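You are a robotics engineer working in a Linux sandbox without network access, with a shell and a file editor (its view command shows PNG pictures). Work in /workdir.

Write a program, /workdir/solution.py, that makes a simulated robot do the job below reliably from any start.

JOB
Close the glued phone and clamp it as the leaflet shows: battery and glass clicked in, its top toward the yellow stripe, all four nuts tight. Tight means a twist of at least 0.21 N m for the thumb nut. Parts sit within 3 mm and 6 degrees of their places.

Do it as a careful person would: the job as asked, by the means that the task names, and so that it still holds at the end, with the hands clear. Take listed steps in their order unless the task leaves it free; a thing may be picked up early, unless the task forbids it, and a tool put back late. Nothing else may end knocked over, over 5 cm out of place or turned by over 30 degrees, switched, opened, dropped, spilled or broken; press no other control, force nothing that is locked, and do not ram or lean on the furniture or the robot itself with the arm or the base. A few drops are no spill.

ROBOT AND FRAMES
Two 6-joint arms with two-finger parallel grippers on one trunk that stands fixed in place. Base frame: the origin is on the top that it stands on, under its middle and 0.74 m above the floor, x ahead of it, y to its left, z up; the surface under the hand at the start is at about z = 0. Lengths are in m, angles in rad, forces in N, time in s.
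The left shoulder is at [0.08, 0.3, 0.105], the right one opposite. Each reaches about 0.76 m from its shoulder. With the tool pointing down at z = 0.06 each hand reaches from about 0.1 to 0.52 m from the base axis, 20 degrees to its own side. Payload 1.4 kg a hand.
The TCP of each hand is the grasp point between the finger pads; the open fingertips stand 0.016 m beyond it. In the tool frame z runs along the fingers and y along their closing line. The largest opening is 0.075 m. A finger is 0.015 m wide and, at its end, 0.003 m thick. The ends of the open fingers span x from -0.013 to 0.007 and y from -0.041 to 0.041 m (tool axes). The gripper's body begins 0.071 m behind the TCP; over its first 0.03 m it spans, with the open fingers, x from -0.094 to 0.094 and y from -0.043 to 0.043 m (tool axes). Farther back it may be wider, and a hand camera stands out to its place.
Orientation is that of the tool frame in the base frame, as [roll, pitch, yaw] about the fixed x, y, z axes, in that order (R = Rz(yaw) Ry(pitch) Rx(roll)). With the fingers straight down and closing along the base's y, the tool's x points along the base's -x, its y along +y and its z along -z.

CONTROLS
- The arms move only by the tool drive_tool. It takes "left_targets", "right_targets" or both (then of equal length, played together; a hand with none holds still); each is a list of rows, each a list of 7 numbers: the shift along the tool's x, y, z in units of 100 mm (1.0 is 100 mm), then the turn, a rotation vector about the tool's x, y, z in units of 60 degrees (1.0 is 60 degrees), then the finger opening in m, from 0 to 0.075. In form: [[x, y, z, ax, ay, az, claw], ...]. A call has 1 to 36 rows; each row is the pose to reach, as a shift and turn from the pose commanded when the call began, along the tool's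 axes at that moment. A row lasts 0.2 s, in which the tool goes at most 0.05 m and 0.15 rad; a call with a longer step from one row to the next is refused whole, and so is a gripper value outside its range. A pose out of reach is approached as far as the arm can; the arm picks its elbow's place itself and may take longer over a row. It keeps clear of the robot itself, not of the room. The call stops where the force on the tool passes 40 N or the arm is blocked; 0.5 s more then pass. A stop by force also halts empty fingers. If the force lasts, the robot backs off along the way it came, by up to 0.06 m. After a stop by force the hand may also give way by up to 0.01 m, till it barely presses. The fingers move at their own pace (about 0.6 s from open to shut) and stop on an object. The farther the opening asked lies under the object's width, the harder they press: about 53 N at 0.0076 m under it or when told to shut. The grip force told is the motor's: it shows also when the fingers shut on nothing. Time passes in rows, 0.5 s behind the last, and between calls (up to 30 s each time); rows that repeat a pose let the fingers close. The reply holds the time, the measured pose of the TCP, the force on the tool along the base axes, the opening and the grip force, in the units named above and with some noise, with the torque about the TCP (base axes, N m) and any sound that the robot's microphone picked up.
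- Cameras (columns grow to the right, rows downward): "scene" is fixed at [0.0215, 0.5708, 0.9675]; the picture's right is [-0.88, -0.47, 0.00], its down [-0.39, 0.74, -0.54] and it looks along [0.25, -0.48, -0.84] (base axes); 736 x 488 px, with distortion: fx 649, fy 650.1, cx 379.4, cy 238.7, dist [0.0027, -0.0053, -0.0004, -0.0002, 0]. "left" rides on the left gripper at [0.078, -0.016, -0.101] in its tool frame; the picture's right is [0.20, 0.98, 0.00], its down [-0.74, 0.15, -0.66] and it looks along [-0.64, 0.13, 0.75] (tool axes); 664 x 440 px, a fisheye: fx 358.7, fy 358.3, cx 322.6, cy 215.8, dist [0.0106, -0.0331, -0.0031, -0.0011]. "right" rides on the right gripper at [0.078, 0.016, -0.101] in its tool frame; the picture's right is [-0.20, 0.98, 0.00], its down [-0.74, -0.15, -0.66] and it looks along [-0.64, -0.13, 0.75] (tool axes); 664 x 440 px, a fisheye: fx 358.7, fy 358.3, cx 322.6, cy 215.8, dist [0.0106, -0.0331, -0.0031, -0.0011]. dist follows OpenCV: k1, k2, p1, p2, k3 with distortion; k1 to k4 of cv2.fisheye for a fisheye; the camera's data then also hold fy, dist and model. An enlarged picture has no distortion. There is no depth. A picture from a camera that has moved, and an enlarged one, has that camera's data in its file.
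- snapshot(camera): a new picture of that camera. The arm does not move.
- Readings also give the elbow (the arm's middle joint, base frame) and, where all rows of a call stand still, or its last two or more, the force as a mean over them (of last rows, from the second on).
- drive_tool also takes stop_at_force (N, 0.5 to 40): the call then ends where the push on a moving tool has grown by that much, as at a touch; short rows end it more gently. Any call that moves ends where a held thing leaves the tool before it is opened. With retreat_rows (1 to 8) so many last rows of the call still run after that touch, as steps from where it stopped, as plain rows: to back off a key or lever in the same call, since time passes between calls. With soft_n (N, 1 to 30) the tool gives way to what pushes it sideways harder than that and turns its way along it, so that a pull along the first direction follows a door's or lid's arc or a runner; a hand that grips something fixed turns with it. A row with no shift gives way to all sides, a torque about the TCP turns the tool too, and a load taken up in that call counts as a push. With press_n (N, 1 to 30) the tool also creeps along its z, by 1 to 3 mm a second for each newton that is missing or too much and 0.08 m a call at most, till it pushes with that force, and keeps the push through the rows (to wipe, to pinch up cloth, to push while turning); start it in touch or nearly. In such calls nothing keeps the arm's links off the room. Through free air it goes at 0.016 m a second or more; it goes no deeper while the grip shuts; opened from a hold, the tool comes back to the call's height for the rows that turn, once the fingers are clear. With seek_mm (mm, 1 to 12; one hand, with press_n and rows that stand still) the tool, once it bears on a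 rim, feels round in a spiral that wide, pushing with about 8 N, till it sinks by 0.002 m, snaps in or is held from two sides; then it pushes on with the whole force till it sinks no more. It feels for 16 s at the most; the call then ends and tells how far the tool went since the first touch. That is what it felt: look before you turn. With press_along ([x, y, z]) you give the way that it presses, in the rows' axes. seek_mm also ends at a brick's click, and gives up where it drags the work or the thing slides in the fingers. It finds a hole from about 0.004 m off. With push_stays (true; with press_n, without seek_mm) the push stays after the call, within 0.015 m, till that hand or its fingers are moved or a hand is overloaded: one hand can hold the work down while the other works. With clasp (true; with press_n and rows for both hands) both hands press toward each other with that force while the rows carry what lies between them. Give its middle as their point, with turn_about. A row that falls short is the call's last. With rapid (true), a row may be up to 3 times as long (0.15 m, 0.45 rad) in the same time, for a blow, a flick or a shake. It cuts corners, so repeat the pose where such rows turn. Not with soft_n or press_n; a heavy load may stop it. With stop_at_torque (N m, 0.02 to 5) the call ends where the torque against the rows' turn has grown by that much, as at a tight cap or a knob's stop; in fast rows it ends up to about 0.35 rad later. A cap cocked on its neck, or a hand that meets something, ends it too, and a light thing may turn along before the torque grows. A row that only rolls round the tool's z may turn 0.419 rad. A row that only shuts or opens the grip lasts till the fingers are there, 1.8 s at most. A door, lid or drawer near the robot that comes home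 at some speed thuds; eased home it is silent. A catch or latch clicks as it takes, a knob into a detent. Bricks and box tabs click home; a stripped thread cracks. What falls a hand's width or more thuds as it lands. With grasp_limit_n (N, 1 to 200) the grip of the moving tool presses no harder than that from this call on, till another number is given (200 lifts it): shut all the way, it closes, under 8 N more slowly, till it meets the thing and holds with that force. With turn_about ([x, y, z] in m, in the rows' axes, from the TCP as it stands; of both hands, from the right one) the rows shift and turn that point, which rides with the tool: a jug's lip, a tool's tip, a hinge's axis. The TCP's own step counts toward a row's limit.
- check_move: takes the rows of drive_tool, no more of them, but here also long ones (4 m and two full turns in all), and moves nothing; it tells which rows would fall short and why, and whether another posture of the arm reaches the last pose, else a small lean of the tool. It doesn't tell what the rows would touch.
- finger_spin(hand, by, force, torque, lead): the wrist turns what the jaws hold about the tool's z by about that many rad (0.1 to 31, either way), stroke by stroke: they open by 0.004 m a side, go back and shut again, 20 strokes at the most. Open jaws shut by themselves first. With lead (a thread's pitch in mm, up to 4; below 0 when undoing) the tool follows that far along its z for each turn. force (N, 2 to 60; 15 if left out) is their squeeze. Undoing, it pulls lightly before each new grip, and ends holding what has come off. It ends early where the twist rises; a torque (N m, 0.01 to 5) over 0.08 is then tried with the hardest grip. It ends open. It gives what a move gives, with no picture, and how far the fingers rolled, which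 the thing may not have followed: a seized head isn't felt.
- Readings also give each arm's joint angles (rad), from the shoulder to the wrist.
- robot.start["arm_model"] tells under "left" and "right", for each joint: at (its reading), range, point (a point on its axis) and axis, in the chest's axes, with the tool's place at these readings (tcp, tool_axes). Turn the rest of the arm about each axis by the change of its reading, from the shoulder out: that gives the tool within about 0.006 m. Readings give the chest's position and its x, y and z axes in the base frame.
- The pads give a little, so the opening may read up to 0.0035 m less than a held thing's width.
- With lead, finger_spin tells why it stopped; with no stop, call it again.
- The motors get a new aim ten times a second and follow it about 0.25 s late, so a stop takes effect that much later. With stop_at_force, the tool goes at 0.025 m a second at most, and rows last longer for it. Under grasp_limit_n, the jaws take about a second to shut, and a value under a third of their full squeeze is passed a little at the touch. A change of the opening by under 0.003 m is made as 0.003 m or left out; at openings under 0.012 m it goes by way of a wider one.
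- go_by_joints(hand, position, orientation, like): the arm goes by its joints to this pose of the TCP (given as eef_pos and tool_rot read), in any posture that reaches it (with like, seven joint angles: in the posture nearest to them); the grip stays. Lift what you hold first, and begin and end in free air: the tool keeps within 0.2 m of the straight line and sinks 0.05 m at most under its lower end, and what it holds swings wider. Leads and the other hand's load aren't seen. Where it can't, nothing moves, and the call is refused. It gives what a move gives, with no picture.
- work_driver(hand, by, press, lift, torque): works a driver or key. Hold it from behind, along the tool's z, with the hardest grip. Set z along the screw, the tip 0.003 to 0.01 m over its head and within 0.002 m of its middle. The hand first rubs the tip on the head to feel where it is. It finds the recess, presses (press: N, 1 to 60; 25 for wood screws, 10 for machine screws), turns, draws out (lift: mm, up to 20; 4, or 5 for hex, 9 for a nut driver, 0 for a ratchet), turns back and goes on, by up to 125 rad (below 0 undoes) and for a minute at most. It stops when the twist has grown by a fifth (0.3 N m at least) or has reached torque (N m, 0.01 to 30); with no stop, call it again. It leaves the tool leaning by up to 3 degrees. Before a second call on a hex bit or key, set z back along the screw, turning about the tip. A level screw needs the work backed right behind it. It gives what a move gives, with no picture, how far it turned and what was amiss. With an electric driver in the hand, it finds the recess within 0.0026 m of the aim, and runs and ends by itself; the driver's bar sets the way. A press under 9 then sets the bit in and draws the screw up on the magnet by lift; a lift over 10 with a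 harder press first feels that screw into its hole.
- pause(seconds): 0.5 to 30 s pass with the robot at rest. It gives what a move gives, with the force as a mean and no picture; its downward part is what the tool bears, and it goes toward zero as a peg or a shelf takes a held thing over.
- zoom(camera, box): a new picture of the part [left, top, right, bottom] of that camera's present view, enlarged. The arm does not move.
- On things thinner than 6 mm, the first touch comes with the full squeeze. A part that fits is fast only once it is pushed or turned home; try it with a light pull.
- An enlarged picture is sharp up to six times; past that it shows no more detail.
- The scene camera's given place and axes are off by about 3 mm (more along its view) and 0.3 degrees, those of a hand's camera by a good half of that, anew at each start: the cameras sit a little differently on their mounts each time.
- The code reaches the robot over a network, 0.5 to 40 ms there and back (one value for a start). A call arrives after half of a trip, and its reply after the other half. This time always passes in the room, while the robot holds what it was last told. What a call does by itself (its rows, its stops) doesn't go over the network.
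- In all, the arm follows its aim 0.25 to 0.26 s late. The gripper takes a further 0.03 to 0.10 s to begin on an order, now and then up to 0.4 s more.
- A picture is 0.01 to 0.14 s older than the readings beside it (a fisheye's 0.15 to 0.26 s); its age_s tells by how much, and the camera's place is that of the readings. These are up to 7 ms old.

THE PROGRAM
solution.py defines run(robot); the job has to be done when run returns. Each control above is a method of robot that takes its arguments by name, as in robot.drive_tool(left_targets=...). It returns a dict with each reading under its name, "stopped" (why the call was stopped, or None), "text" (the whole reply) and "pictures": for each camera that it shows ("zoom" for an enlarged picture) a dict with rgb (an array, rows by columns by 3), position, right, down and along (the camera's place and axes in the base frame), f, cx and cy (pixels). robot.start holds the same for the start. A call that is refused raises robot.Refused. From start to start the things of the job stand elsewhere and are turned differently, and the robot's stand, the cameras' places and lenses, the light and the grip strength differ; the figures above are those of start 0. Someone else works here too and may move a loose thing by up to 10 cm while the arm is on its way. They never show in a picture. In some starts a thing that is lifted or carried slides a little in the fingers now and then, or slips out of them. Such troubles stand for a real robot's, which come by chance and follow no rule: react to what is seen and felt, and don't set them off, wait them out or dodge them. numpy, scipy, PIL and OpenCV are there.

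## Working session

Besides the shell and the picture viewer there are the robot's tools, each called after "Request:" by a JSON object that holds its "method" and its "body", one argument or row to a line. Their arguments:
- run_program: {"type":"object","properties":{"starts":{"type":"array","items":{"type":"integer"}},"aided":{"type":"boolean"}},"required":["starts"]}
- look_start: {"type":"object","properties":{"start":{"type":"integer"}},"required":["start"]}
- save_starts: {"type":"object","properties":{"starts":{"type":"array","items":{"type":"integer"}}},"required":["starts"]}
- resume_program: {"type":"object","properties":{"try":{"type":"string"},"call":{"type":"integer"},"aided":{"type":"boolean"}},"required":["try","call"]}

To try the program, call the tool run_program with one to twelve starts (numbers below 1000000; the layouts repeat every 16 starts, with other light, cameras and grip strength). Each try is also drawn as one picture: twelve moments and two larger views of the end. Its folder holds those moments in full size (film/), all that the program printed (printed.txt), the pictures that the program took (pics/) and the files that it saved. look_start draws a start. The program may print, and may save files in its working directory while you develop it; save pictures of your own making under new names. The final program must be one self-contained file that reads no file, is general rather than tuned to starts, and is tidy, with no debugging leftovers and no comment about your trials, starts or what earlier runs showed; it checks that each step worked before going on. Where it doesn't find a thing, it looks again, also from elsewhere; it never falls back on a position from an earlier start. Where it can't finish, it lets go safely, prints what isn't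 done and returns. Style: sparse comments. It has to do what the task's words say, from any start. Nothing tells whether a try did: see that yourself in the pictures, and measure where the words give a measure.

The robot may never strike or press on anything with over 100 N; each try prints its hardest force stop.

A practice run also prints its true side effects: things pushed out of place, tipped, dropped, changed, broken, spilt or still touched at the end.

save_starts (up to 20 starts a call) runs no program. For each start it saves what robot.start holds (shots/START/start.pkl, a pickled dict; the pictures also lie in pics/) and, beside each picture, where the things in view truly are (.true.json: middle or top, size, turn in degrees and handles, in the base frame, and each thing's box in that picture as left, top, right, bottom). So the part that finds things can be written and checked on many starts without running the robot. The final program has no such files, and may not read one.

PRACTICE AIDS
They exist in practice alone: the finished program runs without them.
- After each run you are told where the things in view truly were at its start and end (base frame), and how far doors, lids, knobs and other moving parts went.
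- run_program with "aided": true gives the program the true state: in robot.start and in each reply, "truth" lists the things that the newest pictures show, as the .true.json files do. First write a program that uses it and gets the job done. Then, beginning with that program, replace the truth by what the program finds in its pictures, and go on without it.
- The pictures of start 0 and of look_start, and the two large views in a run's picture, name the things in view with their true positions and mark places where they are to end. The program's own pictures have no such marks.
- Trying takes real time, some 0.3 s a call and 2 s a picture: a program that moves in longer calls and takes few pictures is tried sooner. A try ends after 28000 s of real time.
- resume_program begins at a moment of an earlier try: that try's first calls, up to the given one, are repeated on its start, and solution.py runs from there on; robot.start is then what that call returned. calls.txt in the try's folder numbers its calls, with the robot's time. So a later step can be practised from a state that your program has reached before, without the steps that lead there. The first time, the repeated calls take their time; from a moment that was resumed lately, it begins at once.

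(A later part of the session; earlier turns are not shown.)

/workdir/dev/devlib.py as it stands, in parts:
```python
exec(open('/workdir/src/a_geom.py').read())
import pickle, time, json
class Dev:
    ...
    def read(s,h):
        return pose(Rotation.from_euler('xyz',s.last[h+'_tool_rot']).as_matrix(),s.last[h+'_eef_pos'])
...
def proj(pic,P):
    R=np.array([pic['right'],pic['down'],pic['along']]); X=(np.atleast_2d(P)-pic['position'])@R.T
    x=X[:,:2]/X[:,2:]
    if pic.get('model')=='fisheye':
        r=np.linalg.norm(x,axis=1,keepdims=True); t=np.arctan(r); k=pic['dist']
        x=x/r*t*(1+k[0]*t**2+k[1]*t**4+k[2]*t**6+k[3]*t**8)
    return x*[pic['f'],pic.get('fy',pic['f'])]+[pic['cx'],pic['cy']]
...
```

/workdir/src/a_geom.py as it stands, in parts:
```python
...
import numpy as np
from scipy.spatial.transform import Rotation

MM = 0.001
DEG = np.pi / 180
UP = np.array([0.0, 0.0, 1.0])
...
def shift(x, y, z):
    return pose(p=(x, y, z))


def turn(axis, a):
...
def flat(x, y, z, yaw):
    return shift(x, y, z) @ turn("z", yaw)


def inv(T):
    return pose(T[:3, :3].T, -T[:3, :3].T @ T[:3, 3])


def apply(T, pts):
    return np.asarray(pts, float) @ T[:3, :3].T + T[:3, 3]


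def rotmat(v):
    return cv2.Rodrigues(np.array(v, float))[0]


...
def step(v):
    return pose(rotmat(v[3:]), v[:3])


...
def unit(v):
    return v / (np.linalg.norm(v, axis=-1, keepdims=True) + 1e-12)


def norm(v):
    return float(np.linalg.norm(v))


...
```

View /workdir/pics/a.png

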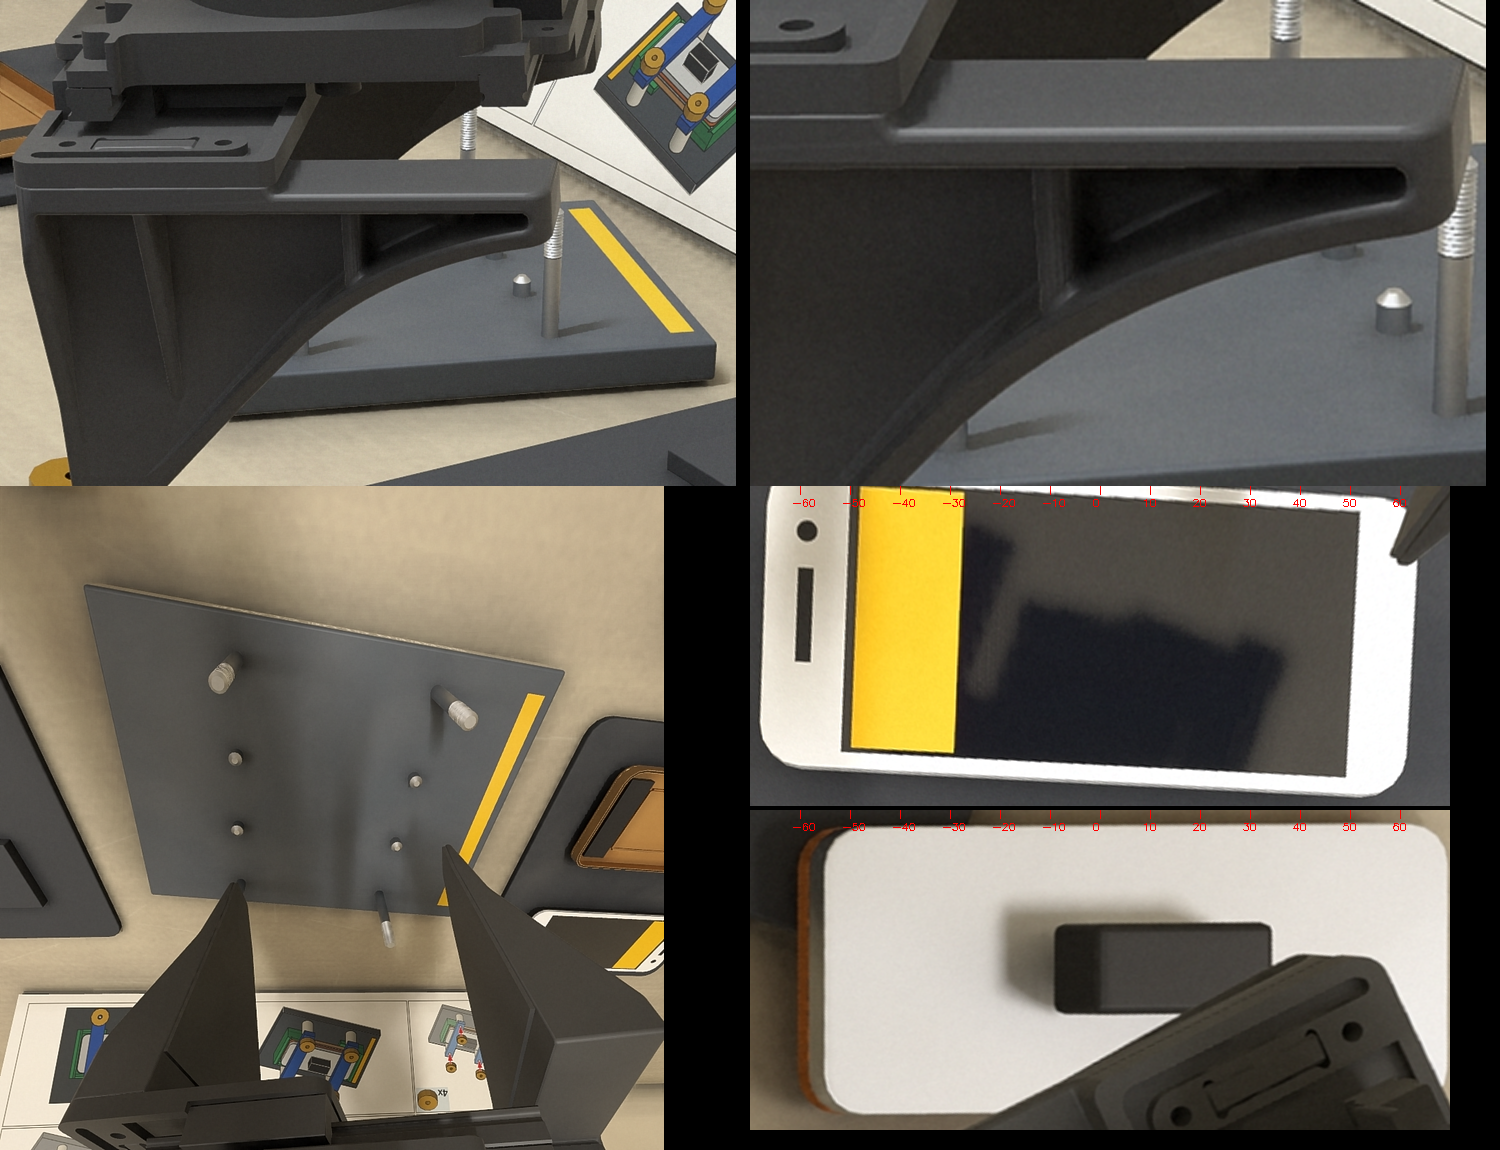

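```bash
cd /workdir; cat > src/b_vision.py <<'E'


# ---------------------------------------------------------------- pictures

class Picture:
    def __init__(self, data):
        self.rgb = data["rgb"]
        self.focal = np.array([data["f"], data.get("fy", data["f"])], float)
        self.centre = np.array([data["cx"], data["cy"]], float)
        self.fisheye = data.get("model") == "fisheye"
        self.dist = np.array(data.get("dist", np.zeros(5)), float)
        u, _, vt = np.linalg.svd(np.array([data["right"], data["down"], data["along"]]).T)
        self.pose = pose(u @ vt, data["position"])
        self.size = np.array(self.rgb.shape[1::-1])
        self.blurs = {}

    def warp(self, r):
        k = self.dist
        if not self.fisheye:
            return r * (1 + k[0] * r ** 2 + k[1] * r ** 4)
        t = np.arctan(r)
        return t * (1 + t * t * (k[0] + t * t * (k[1] + t * t * (k[2] + t * t * k[3]))))

    def project(self, X):
        """Pixels of points given in the camera's frame."""
        X = np.asarray(X, float)
        xy = X[..., :2] / np.maximum(X[..., 2:], 0.3 * np.linalg.norm(X, axis=-1, keepdims=True))
        r = np.linalg.norm(xy, axis=-1, keepdims=True) + 1e-12
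        return xy / r * self.warp(r) * self.focal + self.centre

    def rays(self, uv):
        xy = (np.asarray(uv, float) - self.centre) / self.focal
        d = np.linalg.norm(xy, axis=-1, keepdims=True) + 1e-12
        if self.fisheye or self.dist.any():
            table = np.tan(np.linspace(0, 1.25, 600))
            xy = xy / d * np.interp(d, self.warp(table), table)
        return unit(np.concatenate([xy, np.ones_like(d)], -1))

    def shows(self, X, margin=2.0):
        uv = self.project(X)
        ahead = X[..., 2] > 0.52 * np.linalg.norm(X, axis=-1)
        return ahead & (uv > margin).all(-1) & (uv < self.size - 1 - margin).all(-1)

    def blurred(self, sigma):
        if sigma not in self.blurs:
            self.blurs[sigma] = cv2.GaussianBlur(self.rgb.astype(np.float32), (0, 0), sigma)
        return self.blurs[sigma]


# ---------------------------------------------------------------- shapes

# A cue weighs the change of log colour across an edge; it is positive toward the part.
BRIGHT = np.array([1, 1, 1]) / 3
WHITE = np.array([0.0, 0.2, 0.8])
GREEN = np.array([-0.7, 1.0, -0.3])
BLUE = np.array([-1.0, 0.0, 1.0])
YELLOW = np.array([0.5, 0.5, -1.0])
COPPER = np.array([1.0, -0.5, -0.5])
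DARK = np.array([-1.0, 0.0, 0.0])
ANY = np.zeros(3)


def rect(x0, x1, y0, y1):
    return np.array([[x0, y0], [x1, y0], [x1, y1], [x0, y1]], float)


def ring(x, y, r, n=16):
    a = (np.arange(n) + 0.5) * 2 * np.pi / n
    return np.c_[x + r * np.cos(a), y + r * np.sin(a)]


def rounded(hx, hy, r, n=3):
    a = np.linspace(0, np.pi / 2, n + 1)
    return np.vstack([np.c_[sx * (hx - r) + r * np.cos(a + k * np.pi / 2), sy * (hy - r) + r * np.sin(a + k * np.pi / 2)]
                      for k, (sx, sy) in enumerate([(1, 1), (-1, 1), (-1, -1), (1, -1)])])


class Shape:
    """Edges to look for and convex solids that hide them; built in mm, kept in m."""

    def __init__(self, spacing=2.0):
        self.spacing = spacing
        self.edges = np.zeros((0, 8, 3))
        self.rods = []
        self.solids = []
        self.points = np.zeros((0, 3))

    def edge(self, a, b, n1, n2, outer, crease):
        """Edge a-b with face 1 on its left; a cue of None leaves that case out."""
        a, b = np.array(a, float), np.array(b, float)
        d, length = unit(b - a), norm(b - a)
        count = max(1, int(length / self.spacing + 0.37))
        rows = np.zeros((count, 8, 3))
        rows[:, 0] = (a + np.outer((np.arange(count) + 0.5) / count, b - a)) * MM
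        cues = [np.full(3, np.nan) if c is None else c for c in (outer, crease)]
        rows[:, 1:] = [d, n1, n2, np.cross(n1, d), np.cross(d, n2), *cues]
        self.edges = np.concatenate([self.edges, rows])

    def solid(self, points):
        points = np.array(points, float) * MM
        planes = ConvexHull(points).equations
        self.solids.append(planes[np.unique(planes.round(6), axis=0, return_index=True)[1]])
        self.points = np.vstack([self.points, points])

    def block(self, poly, z0, z1):
        self.solid([[x, y, z] for x, y in poly for z in (z0, z1)])

    def rim(self, poly, z, outer, crease, up=1):
        for a, b in zip(poly, np.roll(poly, -1, 0)):
            side = unit(np.array([b[1] - a[1], a[0] - b[0], 0]))
            self.edge([*a, z], [*b, z], *((UP, side) if up > 0 else (side, -UP))[::1], outer, crease) if up > 0 else \
                self.edge([*a, z], [*b, z], side, -UP, outer, crease)

    def corners(self, poly, z0, z1, outer):
        sides = unit(np.c_[(np.roll(poly, -1, 0) - poly)[:, ::-1] * [1, -1], np.zeros(len(poly))])
        for i, p in enumerate(poly):
            self.edge([*p, z0], [*p, z1], sides[i - 1], sides[i], outer, None)

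    def prism(self, poly, z0, z1, outer, crease=BRIGHT):
        self.block(poly, z0, z1)
        self.rim(poly, z1, outer, crease)
        self.rim(poly, z0, outer, None, up=-1)
        self.corners(poly, z0, z1, outer)

    def decal(self, poly, z, cue):
        for a, b in zip(poly, np.roll(poly, -1, 0)):
            self.edge([*a, z], [*b, z], UP, UP, None, cue)

    def hole(self, x, y, r, z, cue=-BRIGHT):
        self.decal(ring(x, y, r), z, cue)

    def rod(self, x, y, r, z0, z1, cue):
        count = max(1, int((z1 - z0) / self.spacing + 0.37))
        for z in z0 + (np.arange(count) + 0.5) / count * (z1 - z0):
            self.rods.append([x * MM, y * MM, z * MM, r * MM, *cue])

    def facing(self, eye):
        """Edge points turned to the eye: place, tangent, way into the part, cue."""
        P, D, n1, n2, f1, f2, outer, crease = self.edges.transpose(1, 0, 2)
        view = unit(eye - P)
        one, two = (n1 * view).sum(1), (n2 * view).sum(1)
        cue = np.where(((one > 0.03) & (two > 0.03))[:, None], crease, outer)
        keep = (np.maximum(one, two) > 0.03) & ~np.isnan(cue[:, 0])
        found = [np.stack([P, D, np.where((one > 0.03)[:, None], f1, f2), cue], 1)[keep]]
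        if self.rods:
            rods = np.array(self.rods)
            to = (eye - rods[:, :3]) * [1, 1, 0]
            c = np.minimum(rods[:, 3:4] / np.linalg.norm(to, axis=1, keepdims=True), 1)
            for sign in (1, -1):
                out = unit(to) * c + sign * np.cross(UP, unit(to)) * np.sqrt(1 - c * c)
                found.append(np.stack([rods[:, :3] + out * rods[:, 3:4], np.tile(UP, (len(rods), 1)), -out,
                                       rods[:, 4:]], 1)[c[:, 0] < 0.5])
        return np.concatenate(found)

    def hides(self, eye, P, grow):
        """Which of the points lie behind a solid."""
        hidden = np.zeros(len(P), bool)
        for planes in self.solids:
            room = grow - planes[:, 3] - planes[:, :3] @ eye
            rate = (P - eye) @ planes[:, :3].T
            t = room / np.where(np.abs(rate) < 1e-12, 1e-12, rate)
            first = np.where(rate < -1e-12, t, 0).max(1)
            last = np.where(rate > -1e-12, t, 1).min(1)
            hidden |= first < np.minimum(last, 1)
        return hidden


# ---------------------------------------------------------------- fitting shapes to pictures

def skew(v):
    return np.array([[0, -v[2], v[1]], [v[2], 0, -v[0]], [-v[1], v[0], 0]])


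class Body:
    """A shape on its parent (or the camera), free to leave its nominal pose by about sigma (mm, degrees)."""

    def __init__(self, shape, nominal, sigma=None, parent=None, seen=True, margin=1.5 * MM):
        self.shape, self.nominal, self.parent, self.seen, self.margin = shape, nominal, parent, seen, margin
        self.sigma = np.zeros(6) if sigma is None else np.array(sigma, float) * ([MM] * 3 + [DEG] * 3)
        self.delta = np.zeros(6)
        self.cov = np.diag(self.sigma ** 2)
        self.count = self.matched = 0

    @property
    def local(self):
        return self.nominal @ step(self.delta)

    @property
    def pose(self):
        return self.local if self.parent is None else self.parent.pose @ self.local

    @property
    def chain(self):
        return [self] + ([] if self.parent is None else self.parent.chain)

    @property
    def support(self):
        return self.matched / max(self.count, 1)


class Edges:
    """The edge points of some bodies that a picture should show."""

    def __init__(self, picture, bodies):
        self.picture = picture
        poses = [b.pose for b in bodies]
        rows, owner = [np.zeros((0, 4, 3))], [np.zeros(0, int)]
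        for i, (b, T) in enumerate(zip(bodies, poses)):
            if b.shape is not None and b.seen:
                e = b.shape.facing(inv(T)[:3, 3])
                e[:, :3] = e[:, :3] @ T[:3, :3].T
                e[:, 0] += T[:3, 3]
                rows.append(e[picture.shows(e[:, 0], 4)])
                owner.append(np.full(len(rows[-1]), i))
        rows, owner = np.concatenate(rows), np.concatenate(owner)
        roots = np.array([id(b.chain[-1]) for b in bodies])
        for b, T, root in zip(bodies, poses, roots):
            if b.shape is not None and b.shape.solids and len(rows):
                back, kin = inv(T), roots[owner] == root
                P, hidden = apply(back, rows[:, 0]), np.zeros(len(rows), bool)
                for group, grow in ((kin, -0.25 * MM), (~kin, b.margin)):
                    if group.any():
                        hidden[group] = b.shape.hides(back[:3, 3], P[group], grow)
                rows, owner = rows[~hidden], owner[~hidden]
        X, eps = rows[:, 0], 1e-5
        uv = picture.project(X)
        slopes = np.stack([(picture.project(X + eps * a) - uv) / eps for a in np.eye(3)], -1)
        along = np.einsum("nij,nj->ni", slopes, rows[:, 1])
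        normal = unit(along)[:, ::-1] * [1, -1]
        normal *= np.where((np.einsum("nij,nj->ni", slopes, rows[:, 2]) * normal).sum(1) < 0, -1, 1)[:, None]
        gain = np.einsum("ni,nij->nj", normal, slopes)
        self.X, self.uv, self.normal, self.gain, self.cue, self.owner = X, uv, normal, gain, rows[:, 3], owner
        self.weight = np.clip(np.linalg.norm(along, axis=1) / np.linalg.norm(gain, axis=1), 0.05, 1)
        self.pixel = max(1.0, float(np.sqrt(picture.focal[0] / 450)))

    def jacobian(self, bodies, columns):
        """Pixel shift along each normal per sigma of each freedom."""
        J = np.zeros((len(self.X), sum(len(c) for c in columns)))
        for b, cols in zip(bodies, columns):
            if len(cols):
                moved = np.array([any(a is b for a in other.chain) for other in bodies])[self.owner]
                T = b.pose
                axes = T[:3, :3] @ rotmat(b.delta[3:]).T
                g = self.gain[moved]
                full = np.c_[g @ axes, np.cross(self.X[moved] - T[:3, 3], g) @ axes] * b.sigma
                J[np.ix_(moved, cols)] = full[:, b.sigma > 0]
        return J

    def search(self, radius, keep=3):
        """The likeliest colour steps along each normal: offsets in pixels, and weights."""
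        pace = float(max(0.7, 2.0 ** np.round(np.log2(radius / 14))))
        n = int(radius / pace) + 4
        t = np.arange(-n, n + 1) * pace
        side = self.normal[:, ::-1] * [1, -1]
        image, line = self.picture.blurred(max(0.7, 0.8 * pace)), 0
        for s in (-1.5, 0, 1.5):
            at = (self.uv + s * self.pixel * side)[:, None] + t[None, :, None] * self.normal[:, None]
            line = line + cv2.remap(image, at.astype(np.float32), None, cv2.INTER_LINEAR,
                                    borderMode=cv2.BORDER_REPLICATE) / 3
        slope = np.linalg.norm(line[:, 2:] - line[:, :-2], axis=2)[:, 1:-1]
        logs = np.log(line + 8)
        change = np.einsum("nlc,nc->nl", logs[:, 4:] - logs[:, :-4], self.cue.astype(np.float32))
        fits = np.where(self.cue.any(1)[:, None], np.clip(change / 0.12, 0, 1), 0.7)[:, 1:-1]
        before, mid, after = slope[:, :-2], slope[:, 1:-1], slope[:, 2:]
        score = ((mid > before) & (mid >= after) & (mid > 3)) * fits * mid / (mid + 14)
        best = np.argsort(-score, axis=1)[:, :keep]
        fine = 0.5 * (before - after) / np.minimum(before - 2 * mid + after, -1e-3)
        offsets = t[3:-3][best] + pace * np.clip(np.take_along_axis(fine, best, 1), -0.5, 0.5)
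        return offsets, np.take_along_axis(score, best, 1)


def fit(pictures, bodies, reach=(8, 3, 1.2)):
    """Moves the bodies onto the edges in pictures from one camera place; reach (mm) narrows pass by pass."""
    sizes = np.cumsum([0] + [int((b.sigma > 0).sum()) for b in bodies])
    columns = [np.arange(a, b) for a, b in zip(sizes, sizes[1:])]
    z, H, seen = np.zeros(sizes[-1]), np.eye(sizes[-1]), []
    for b, cols in zip(bodies, columns):
        z[cols] = b.delta[b.sigma > 0] / b.sigma[b.sigma > 0]
    for far in reach:
        seen = [e for e in (Edges(p, bodies) for p in pictures) if len(e.X)]
        if not seen:
            break
        J, offsets, scores, wide, fine = [], [], [], [], []
        for e in seen:
            J.append(e.jacobian(bodies, columns))
            radius = max(far * MM * float(np.median(np.linalg.norm(e.gain, axis=1))), 3 * e.pixel)
            e.offsets, e.scores = e.search(radius)
            offsets.append(e.offsets)
            scores.append(e.scores)
            fine.append(np.full(len(e.X), 0.6 * e.pixel))
            wide.append(np.clip(1.5 * np.linalg.norm(J[-1], axis=1), fine[-1], radius / 2))
        J, offsets, scores, wide, fine = map(np.concatenate, (J, offsets, scores, wide, fine))
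        weight = np.concatenate([e.weight for e in seen])
        dz = np.zeros(len(z))
        for narrow in (1, 1, 0.7, 0.7, 0.5, 0.5, 0.35, 0.35, 0.25, 0.25):
            spread = np.maximum(wide * narrow, fine)
            miss = offsets - (J @ dz)[:, None]
            belief = scores * np.exp(-0.5 * (miss / spread[:, None]) ** 2)
            total = belief.sum(1) + 1e-9
            w = weight * total / (total + 0.15) / (2.5 * spread) ** 2
            H = np.eye(len(z)) + J.T @ (J * w[:, None])
            dz = np.linalg.solve(H, J.T @ (w * (belief * offsets).sum(1) / total) - z)
        z = z + dz
        for b, cols in zip(bodies, columns):
            b.delta[b.sigma > 0] = z[cols] * b.sigma[b.sigma > 0]
    cov = np.linalg.inv(H)
    if seen:
        hit = ((np.abs(offsets - (J @ dz)[:, None]) < 2.2 * fine[:, None]) & (scores > 0.15)).any(1)
        owner = np.concatenate([e.owner for e in seen])
    for i, (b, cols) in enumerate(zip(bodies, columns)):
        free = np.flatnonzero(b.sigma > 0)
        b.cov[np.ix_(free, free)] = cov[np.ix_(cols, cols)] * np.outer(b.sigma[free], b.sigma[free])
        b.count = float(weight[owner == i].sum()) if seen else 0
        b.matched = float(weight[hit & (owner == i)].sum()) if seen else 0
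E
python3 - <<'E'
s=open('/workdir/src/b_vision.py').read()
a=s.index("            self.edge([*a, z], [*b, z], *((UP"); b=s.index("    def corners")
s=s[:a]+"            self.edge([*a, z], [*b, z], *((UP, side) if up > 0 else (side, -UP)), outer, crease)\n\n"+s[b:]
open('/workdir/src/b_vision.py','w').write(s)
s=open('/workdir/src/a_geom.py').read().replace("from scipy.spatial.transform","from scipy.spatial import ConvexHull\nfrom scipy.spatial.transform")
open('/workdir/src/a_geom.py','w').write(s)
E
cat > dev/pshapes.py <<'E'
def mk_base(p):
    s=Shape(3.0)
    s.prism(rect(-95,95,-p['hy'],p['hy']),p['z0'],12,DARK,None)
    s.decal(rect(p['s0'],p['s1'],-p['sy'],p['sy']),12.1,YELLOW)
    s.spacing=1.5
    for sx in(-1,1):
        for sy in(-1,1):
            x,y=sx*p['x'],sy*p['y']
            s.block(ring(x,y,3,8),12,60)
            s.rod(x,y,p['r'],p['zt']-16,p['zt']-1.5,ANY)
            s.rod(x,y,p['r2'],16,40,ANY)
            s.rim(ring(x,y,p['rt'],10),p['zt'],ANY,None)
            s.decal(ring(sx*p['px'],sy*p['py'],p['pr'],8),p['pz'],BRIGHT)
    return s
P_base=dict(hy=70,z0=0.5,s0=-90,s1=-82,sy=62,x=43,y=56,r=3,r2=2.6,zt=60.5,rt=2.3,px=43,py=18,pr=1.3,pz=19.5)
def mk_cradle(p):
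    s=Shape(1.5); x0,x1,hy,f,h=-p['hx'],p['hx'],36,p['f'],p['h']
    s.block(rect(x0,x1,-hy,hy),0,f)
    s.rim(rect(x0,x1,-hy,hy),0,GREEN,None,up=-1); s.corners(rect(x0,x1,-hy,hy),0,f,GREEN)
    X,Y=np.eye(3)[:2]
    s.edge([x0,hy,f],[x0,-hy,f],UP,-X,GREEN,BRIGHT)
    s.edge([x1,-hy,h],[x1,hy,h],UP,X,GREEN,BRIGHT)
    xi,xc,hc,xs,yi,yc=p['xi'],p['xc'],p['hc'],p['xs'],p['yi'],p['yc']
    s.solid([[x,y,z] for y in(-hy,hy) for x,z in[(xi,f),(x1,f),(x1,h),(xc,h),(xi,hc)]])
    n=unit(np.array([-(h-hc),0,xc-xi]))
    s.edge([xc,hy,h],[xc,-hy,h],UP,n,GREEN,BRIGHT)
    s.edge([xi,yi,hc],[xi,-yi,hc],n,-X,GREEN,BRIGHT)
    for g in(1,-1):
        def e(a,b,n1,n2,o,c):
            m=np.array([1,g,1]); a,b=(a,b)[::g]; s.edge(m*a,m*b,m*n1,m*n2,o,c)
        s.solid([[x,g*y,z] for x in(xs,xi) for y,z in[(yi,f),(hy,f),(hy,h),(yc,h),(yi,hc)]])
        m=unit(np.array([0,-(h-hc),yc-yi]))
        e([xs,hy,f],[x0,hy,f],UP,Y,GREEN,BRIGHT)
        e([xi,hy,h],[xs,hy,h],UP,Y,GREEN,BRIGHT)
        e([x1,hy,h],[xc,hy,h],UP,Y,GREEN,BRIGHT)
        e([xs,hy,h],[xs,yc,h],UP,-X,GREEN,BRIGHT)
        e([xs,yc,h],[xi,yc,h],UP,m,None,BRIGHT)
        e([xs,yi,hc],[xi,yi,hc],m,-Y,None,BRIGHT)
        e([xs,hy,f],[xs,hy,h],Y,-X,GREEN,None)
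        e([x1,hy,f],[x1,hy,h],X,Y,GREEN,None)
        s.hole(p['px'],g*p['py'],p['pr'],f,-GREEN*.5-BRIGHT)
    return s
P_cradle=dict(hx=22,f=7,h=22.5,xi=13,xc=16,hc=19,xs=-9,yi=30,yc=32.5,px=-9,py=18,pr=3.5)
def mk_phone(p):
    s=Shape(2.0); o=rounded(64,p['hy'],p['r']); h=p['h']
    s.block(o,0,1)
    i=rounded(64-1.4,p['hy']-1.4,p['r']-1.4)
    for g in(1,-1):
        s.block(rect(-58,58,*sorted([g*(p['hy']-1.4),g*p['hy']])),0,h); s.block(rect(*sorted([g*62.6,g*64]),-23,23),0,h)
    s.rim(o,h,COPPER,BRIGHT); s.rim(o,p['z0'],COPPER,None,up=-1)
    s.block(rect(p['b0'],p['b1'],-p['by'],p['by']),1,p['bz'])
    s.rim(rect(p['b0'],p['b1'],-p['by'],p['by']),p['bz'],GREEN,None); s.rim(rect(p['b0'],p['b1'],-p['by'],p['by']),p['fz'],GREEN,None,up=-1)
    s.block(rect(p['k0'],p['k1'],-p['ky'],p['ky']),1,p['kz'])
    s.rim(rect(p['k0'],p['k1'],-p['ky'],p['ky']),p['kz'],DARK,None); s.rim(rect(p['k0'],p['k1'],-p['ky'],p['ky']),p['fz'],DARK,None,up=-1)
    if 'c0' in p: s.decal(rect(p['c0'],p['c1'],-p['cy'],p['cy']),p['fz'],BRIGHT)
    return s
P_phone=dict(hy=29,r=8,h=7,z0=0.2,b0=-59.3,b1=-41.3,by=24.3,bz=3.5,fz=1.2,k0=45.8,k1=58.8,ky=23.3,kz=4,c0=-37.5,c1=41.5,cy=17.5)
def mk_glass(p):
    s=Shape(2.0); h=p['h']
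    s.prism(rounded(64,p['hy'],p['r']),p['z0'],h,WHITE,BRIGHT)
    s.decal(rect(p['s0'],p['s1'],-p['sy'],p['sy']),h,-WHITE)
    s.edge([p['y1'],-24,h],[p['y1'],24,h],UP,UP,None,YELLOW)
    s.decal(rect(p['e0'],p['e1'],-p['ey'],p['ey']),h,-BRIGHT)
    return s
P_glass=dict(hy=29,r=8,h=4,z0=2,s0=-49,s1=51,sy=26.3,y1=-27,e0=-58,e1=-55,ey=9)
def mk_battery(p):
    s=Shape(2.0); s.prism(rect(-39,39,-p['hy'],p['hy']),0,p['h'],WHITE,BRIGHT); return s
P_battery=dict(hy=17,h=4)
def mk_pad(p):
    s=Shape(2.0); o=rounded(63.5,p['hy'],p['r'])
    s.block(o,0,p['h']); s.rim(o,p['h'],BLUE*.5+WHITE*.5,BRIGHT); s.rim(o,0,COPPER,None,up=-1)
    for a,b in zip(o,np.roll(o,-1,0)):
        n=unit(np.array([b[1]-a[1],a[0]-b[0],0])); s.edge([*a,p['m']],[*b,p['m']],n,n,None,-COPPER)
    s.prism(rect(-p['kx'],p['kx'],-p['ky'],p['ky']),p['h'],p['kz'],-BRIGHT,None)
    return s
P_pad=dict(hy=28.5,r=8,h=10,m=4.5,kx=17,ky=9,kz=26)
def mk_bar(p):
    s=Shape(1.5); s.prism(rect(-p['hx'],p['hx'],-67,67),0,p['h'],BLUE)
    for g in(1,-1): s.hole(0,g*p['y'],p['r'],p['h'],-BLUE*.5-BRIGHT)
    return s
P_bar=dict(hx=10,h=10,y=56,r=3.6)
def mk_sleeve(p):
    s=Shape(1.0); o=ring(0,0,10.03,40); s.block(ring(0,0,10),0,p['h'])
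    s.rim(o,p['h'],WHITE,BRIGHT); s.rim(o,0,WHITE,None,up=-1); s.rod(0,0,p['r2'],1,27,WHITE); s.hole(0,0,p['r'],p['h']); return s
P_sleeve=dict(h=28,r=3.6,r2=10)
def mk_nut(p):
    s=Shape(1.0); s.prism(ring(0,0,p['R'],12),p['z0'],15,YELLOW); s.hole(0,0,p['r'],15)
    s.block(ring(0,0,p['c']),0,p['z0']); s.rim(ring(0,0,p['c']),0,YELLOW,None,up=-1); return s
P_nut=dict(R=14,z0=5,r=3.3,c=8)
MK={'clamp base':'base','end cradle':'cradle','glued phone':'phone','front glass':'glass','slim battery pack':'battery','pressure pad':'pad','clamp bar':'bar','stop sleeve':'sleeve','thumb nut':'nut'}
E
cat > dev/vis.py <<'E'
exec(open('/workdir/dev/devlib.py').read()); exec(open('/workdir/src/b_vision.py').read())
def draw(pic,bodies,k=1,crop=False):
    e=Edges(pic,bodies); im=cv2.resize(pic.rgb,None,fx=k,fy=k,interpolation=cv2.INTER_CUBIC)
    if len(e.X)==0: return im
    o,s=e.search(3*e.pixel); hit=((abs(o)<1.32*e.pixel)&(s>0.15)).any(1)
    for (u,v),h in zip(e.uv,hit): cv2.circle(im,(int(((u+.5)*k-.5)*16),int(((v+.5)*k-.5)*16)),14,(0,255,255) if h else (255,0,0),-1,cv2.LINE_AA,4)
    if crop:
        lo=np.maximum(e.uv.min(0)-15,0)*k; hi=(e.uv.max(0)+15)*k; im=im[int(lo[1]):int(hi[1]),int(lo[0]):int(hi[0])]
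    return im
def tile(ims,name,cols=3,w=600,h=450):
    out=np.zeros((h*((len(ims)+cols-1)//cols),w*cols,3),'u1')
    for i,m in enumerate(ims):
        k=min(w/m.shape[1],h/m.shape[0]); m=cv2.resize(m,(int(m.shape[1]*k),int(m.shape[0]*k)),interpolation=cv2.INTER_AREA if k<1 else cv2.INTER_CUBIC)
        out[i//cols*h:i//cols*h+m.shape[0],i%cols*w:i%cols*w+m.shape[1]]=m
    cv2.imwrite(name,out[...,::-1])
def finger(g):
    s=Shape(); s.solid([[x,g*y,z] for x,y,z in[(5,0,16),(5,3,16),(-12,0,16),(-12,3,16),(11,0,-60),(11,24,-60),(-75,0,-55),(-75,24,-55),(8,10,-15)]]); return s
FING={g:finger(g) for g in(1,-1)}
PALM=Shape(); PALM.block(rect(-94,22,-46,46),-100,-56)
def handbodies(pic,state,h,margin=3*MM):
    T=pose(Rotation.from_euler('xyz',state[h+'_tool_rot']).as_matrix(),state[h+'_eef_pos'])
    hand=Body(PALM,inv(pic.pose)@T,seen=False,margin=margin)
    return [hand]+[Body(FING[g],shift(0,g*state[h+'_opening']/2,0),parent=hand,seen=False,margin=margin) for g in(1,-1)]
def truepose(t): return flat(*t['centre'][:2],t['foot_top_z'][0],t['yaw']*DEG)
E
cat > dev/t5.py <<'E'
exec(open('/workdir/dev/vis.py').read()); exec(open('/workdir/dev/pshapes.py').read())
import collections,sys
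D=collections.defaultdict(list)
for s in (2,4,3):
    st,log=pickle.load(open(f'runs/006_start{s}/log.pkl','rb'))
    for l in log:
        if 'what' in l and l['name']=='zoom' and l['what']['name'] in MK and l['what']['tilt']==0 :
            D[MK[l['what']['name']]].append((l['args']['camera'],Picture(l['r']['pictures']['zoom']),l['what'],l['state']))
ims=[]
for n in sys.argv[1:]:
    mk,p=globals()['mk_'+n],dict(globals()['P_'+n]); sh=mk(p); V=[]
    for cam,pic,t,state in D[n]:
        ex=[] if cam=='scene' else handbodies(pic,state,cam)
        best=None
        for dx,dy in[(0,0)]+[(6*np.cos(a),6*np.sin(a)) for a in np.arange(6)]:
          for yw in ((0,15) if n=='nut' else (0,)):
            b=Body(sh,inv(pic.pose)@shift(dx*MM,dy*MM,0)@truepose(t)@turn('z',yw*DEG),[8,8,5]+[3,3,0 if n=='sleeve' else 5] if cam!='scene' else [4,4,3,.3,.3,2])
            fit([pic],[b]+ex,(14,6,3,1.2))
            if best is None or b.matched>best.matched: best=b
          if best.support>0.85: break
        if best.support>0.55: V.append((pic,best,ex))
        print(n,cam,round(best.support,2),end='; ')
    print()
    keys=list(p)
    for it in range(6):
        sh=mk(p); sh2=[mk({**p,k:p[k]+1e-3}) for k in keys]
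        A=np.eye(len(keys))*0.3; bb=np.zeros(len(keys)); rms=[]
        for pic,b,ex in V:
            b.shape=sh; fit([pic],[b]+ex,(1.5,1.0)); e=Edges(pic,[b]+ex)
            o,s=e.search(5*e.pixel); sp=(2 if it<3 else 0.8)*e.pixel; w=s*np.exp(-.5*(o/sp)**2); r=(w*o).sum(1)/(w.sum(1)+1e-9); w=w.sum(1)/(w.sum(1)+.15)/e.pixel**2*e.weight
            T=b.pose; eye=inv(T)[:3,3]; f0=sh.facing(eye)[:,0]; X=apply(T,f0)
            idx=np.argmin(((e.X[:,None]-X[None])**2).sum(2),1)
            Js=[]
            for s2 in sh2:
                f1=s2.facing(eye)[:,0]
                Js.append((e.gain*((f1-f0)[idx]@T[:3,:3].T)).sum(1)/1e-3 if len(f1)==len(f0) else 0*r)
            Js=np.array(Js).T; Jp=e.jacobian([b]+ex,[np.arange((b.sigma>0).sum())]+[np.arange(0)]*len(ex))
            Hpp=Jp.T@(Jp*w[:,None])+np.eye(Jp.shape[1])*2; Hps=Jp.T@(Js*w[:,None]); K=np.linalg.solve(Hpp,Hps)
            A+=Js.T@(Js*w[:,None])-Hps.T@K; bb+=Js.T@(w*r)-K.T@(Jp.T@(w*r)-2*(b.delta/np.maximum(b.sigma,1e-9))[b.sigma>0])
        d=np.linalg.solve(A,bb)
        for k,v in zip(keys,d): p[k]+=v
    print({k:round(float(v),2) for k,v in p.items()},[round(b.support,2) for _,b,_ in V])
    ims+=[draw(pic,[b]+ex,2,True) for pic,b,ex in (V[:1]+V[2:3]+V[-1:])]
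tile(ims,'pics/a.png')
E
time python3 dev/t5.py base cradle phone
```

```text
base scene 0.5; base right 0.81; base right 0.84; base right 0.89; base scene 0.94; base right 0.88; base right 0.89; base right 0.9; base scene 0.46; base left 0.8; base left 0.84; base left 0.81; 
{'hy': 69.92, 'z0': 6.98, 's0': -90.44, 's1': -82.25, 'sy': 60.38, 'x': 42.2, 'y': 55.23, 'r': 2.9, 'r2': 2.49, 'zt': 61.58, 'rt': 1.37, 'px': 42.84, 'py': 18.05, 'pr': 1.39, 'pz': 19.59} [0.89, 0.91, 0.97, 1.0, 0.93, 0.94, 0.92, 0.82, 0.93, 0.92]
cradle scene 0.89; cradle scene 0.52; cradle left 0.66; cradle left 0.7; cradle left 0.72; cradle scene 1.0; cradle scene 0.94; cradle right 0.71; cradle right 0.7; cradle right 0.64; cradle scene 0.94; cradle scene 0.96; cradle left 0.77; cradle left 0.74; cradle left 0.68; 
{'hx': 21.96, 'f': 7.56, 'h': 22.47, 'xi': 13.91, 'xc': 16.92, 'hc': 19.43, 'xs': -8.1, 'yi': 29.69, 'yc': 32.7, 'px': -8.1, 'py': 18.0, 'pr': 3.67} [0.88, 0.92, 0.86, 0.92, 0.99, 0.94, 0.89, 0.88, 0.84, 0.94, 0.96, 0.94, 0.91, 0.95]
phone scene 0.79; phone left 0.96; phone left 0.82; phone left 0.96; phone scene 1.0; phone left 0.86; phone left 0.8; phone left 0.85; phone scene 0.96; phone left 0.96; phone left 0.78; phone left 0.87; 
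{'hy': 29.03, 'r': 7.55, 'h': 7.35, 'z0': 0.6, 'b0': -59.72, 'b1': -41.37, 'by': 24.44, 'bz': 3.3, 'fz': 3.0, 'k0': 45.49, 'k1': 58.48, 'ky': 23.28, 'kz': 5.98, 'c0': -37.98, 'c1': 41.23, 'cy': 17.6} [0.73, 0.99, 0.9, 0.89, 1.0, 0.92, 0.91, 0.79, 0.98, 0.86, 0.93, 0.86]
real	0m8.462s
user	0m8.000s
sys	0m0.663s
```

View /workdir/pics/a.png

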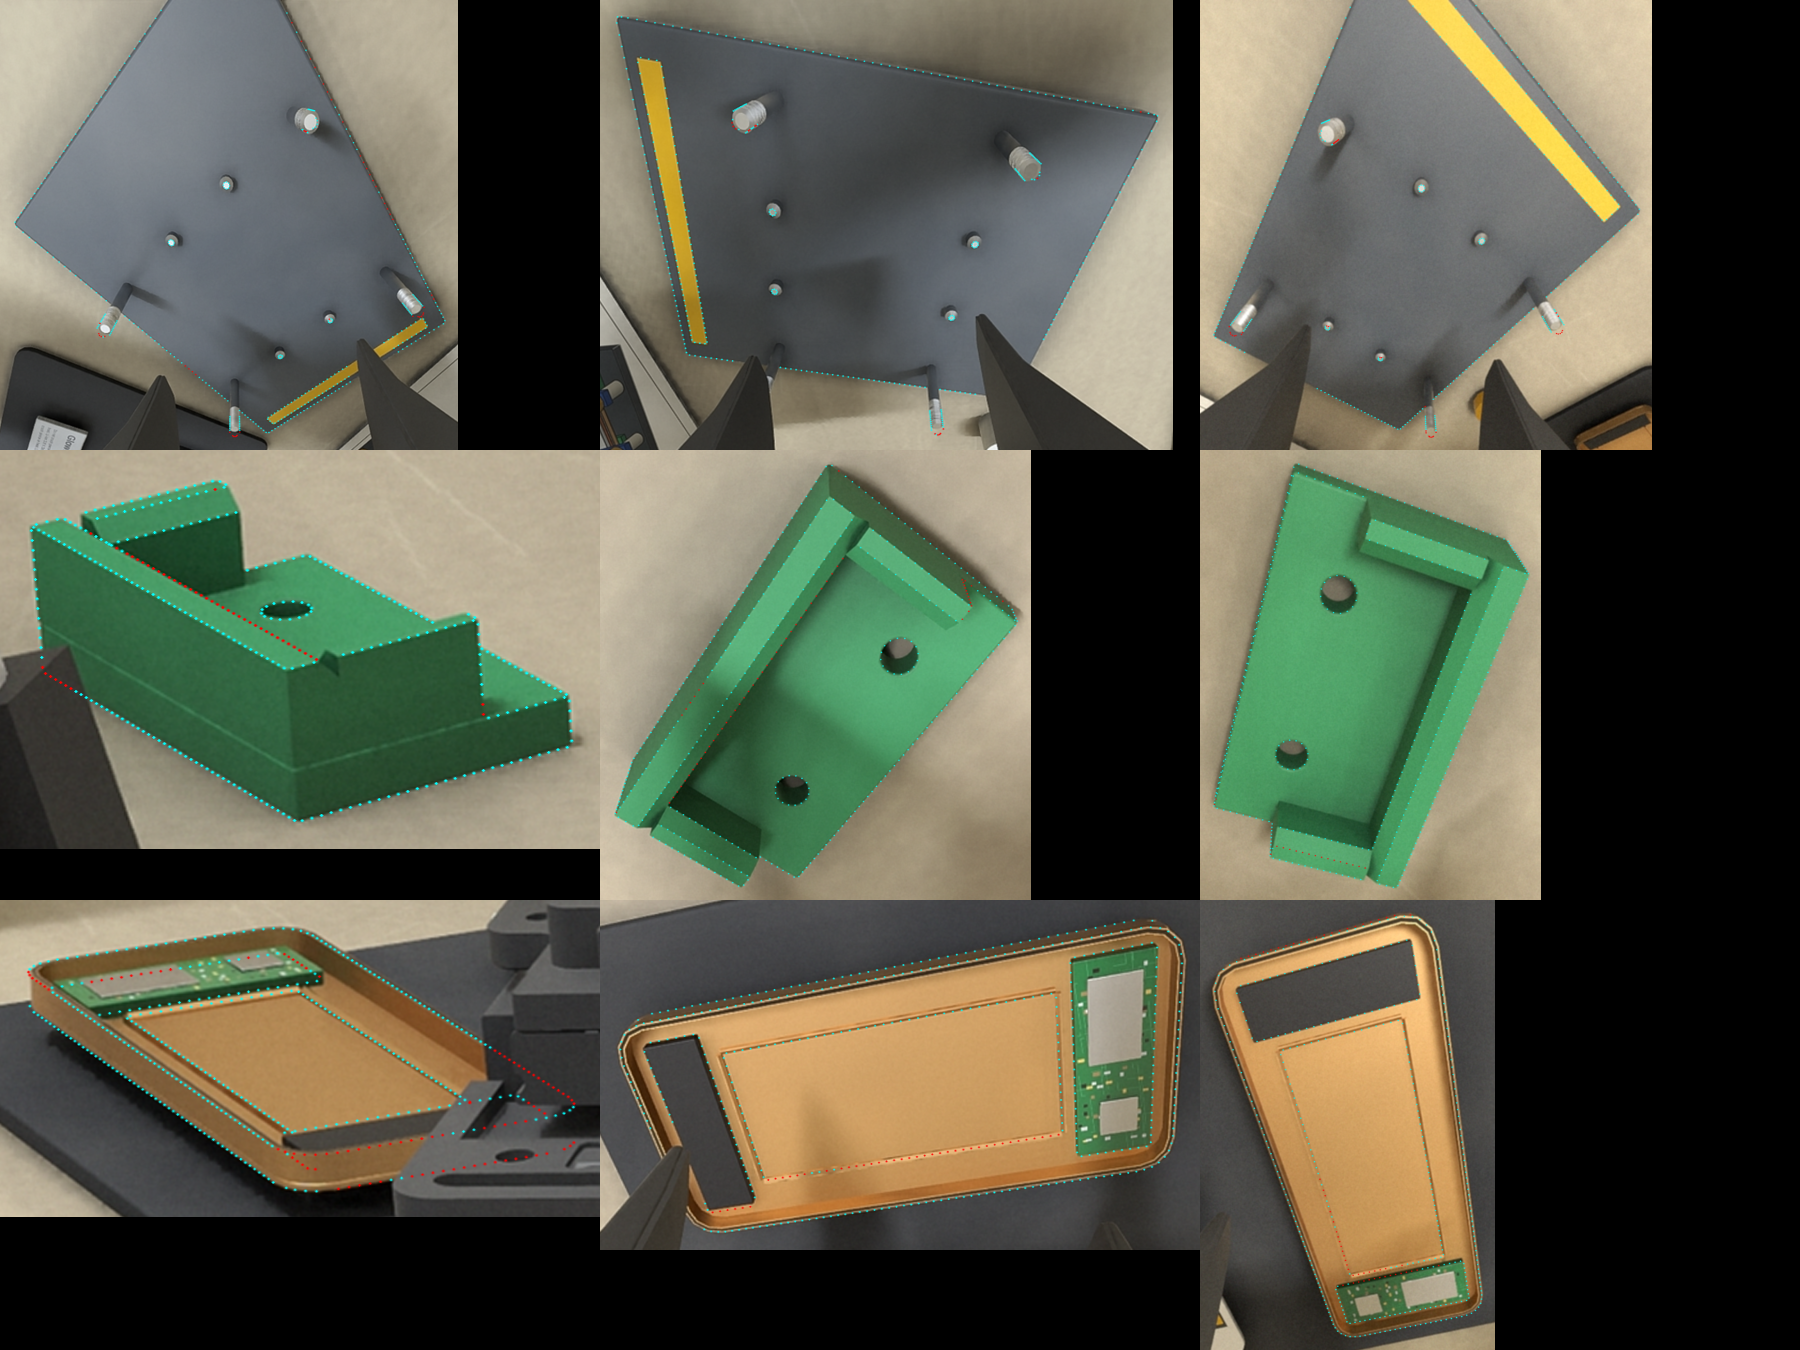

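```bash
cd /workdir; python3 dev/t5.py glass battery pad bar sleeve nut; python3 -c "
import cv2
im=cv2.imread('pics/a.png'); cv2.imwrite('pics/a.png',cv2.resize(im,None,fx=.7,fy=.7,interpolation=cv2.INTER_AREA))"
```

```text
glass scene 0.29; glass left 0.79; glass left 0.89; glass left 0.93; glass scene 1.0; glass left 0.81; glass left 0.85; glass left 0.93; 
{'hy': 29.01, 'r': 7.88, 'h': 7.15, 'z0': 6.48, 's0': -47.94, 's1': 51.91, 'sy': 25.88, 'y1': -25.87, 'e0': -57.45, 'e1': -54.53, 'ey': 8.95} [1.0, 0.98, 1.0, 1.0, 1.0, 1.0, 1.0]
battery scene 1.0; battery right 1.0; battery right 1.0; battery right 0.97; battery scene 1.0; battery right 0.98; battery right 1.0; battery right 1.0; battery scene 0.92; battery right 1.0; battery right 1.0; battery right 0.94; 
{'hy': 17.13, 'h': 0.08} [1.0, 1.0, 0.99, 0.98, 1.0, 1.0, 0.98, 0.98, 0.92, 1.0, 1.0, 0.98]
pad scene 0.91; pad right 0.29; pad right 0.43; pad right 0.29; pad scene 0.14; pad right 0.91; pad right 0.89; pad right 0.91; 
{'hy': 28.51, 'r': 7.68, 'h': 9.74, 'm': 4.19, 'kx': 17.51, 'ky': 8.59, 'kz': 25.18} [0.9, 0.92, 0.99, 0.92]
bar scene 1.0; bar scene 1.0; bar right 0.95; bar right 0.97; bar right 0.86; bar scene 0.42; bar scene 0.36; bar left 0.82; bar left 0.91; bar left 0.96; bar scene 0.99; 
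{'hx': 9.88, 'h': 9.7, 'y': 55.11, 'r': 3.81} [1.0, 1.0, 1.0, 1.0, 0.88, 0.85, 0.95, 1.0, 0.99]
sleeve scene 0.38; sleeve left 0.97; sleeve left 0.94; sleeve left 0.91; sleeve scene 0.92; sleeve left 1.0; sleeve left 0.97; sleeve left 0.94; sleeve scene 0.28; sleeve right 0.92; sleeve right 1.0; sleeve right 1.0; 
{'h': 27.9, 'r': 3.57, 'r2': 10.02} [0.97, 0.93, 0.91, 0.92, 1.0, 0.95, 0.93, 0.9, 0.99, 1.0]
nut scene 0.49; nut left 0.94; nut left 0.74; nut left 0.76; nut scene 0.99; nut left 0.98; nut left 0.93; nut left 0.69; nut scene 0.09; nut left 0.88; nut left 0.74; nut left 0.76; 
{'R': 14.13, 'z0': 4.84, 'r': 3.39, 'c': 8.0} [0.94, 0.74, 0.76, 0.99, 0.98, 0.92, 0.76, 0.93, 0.72, 0.75]
```

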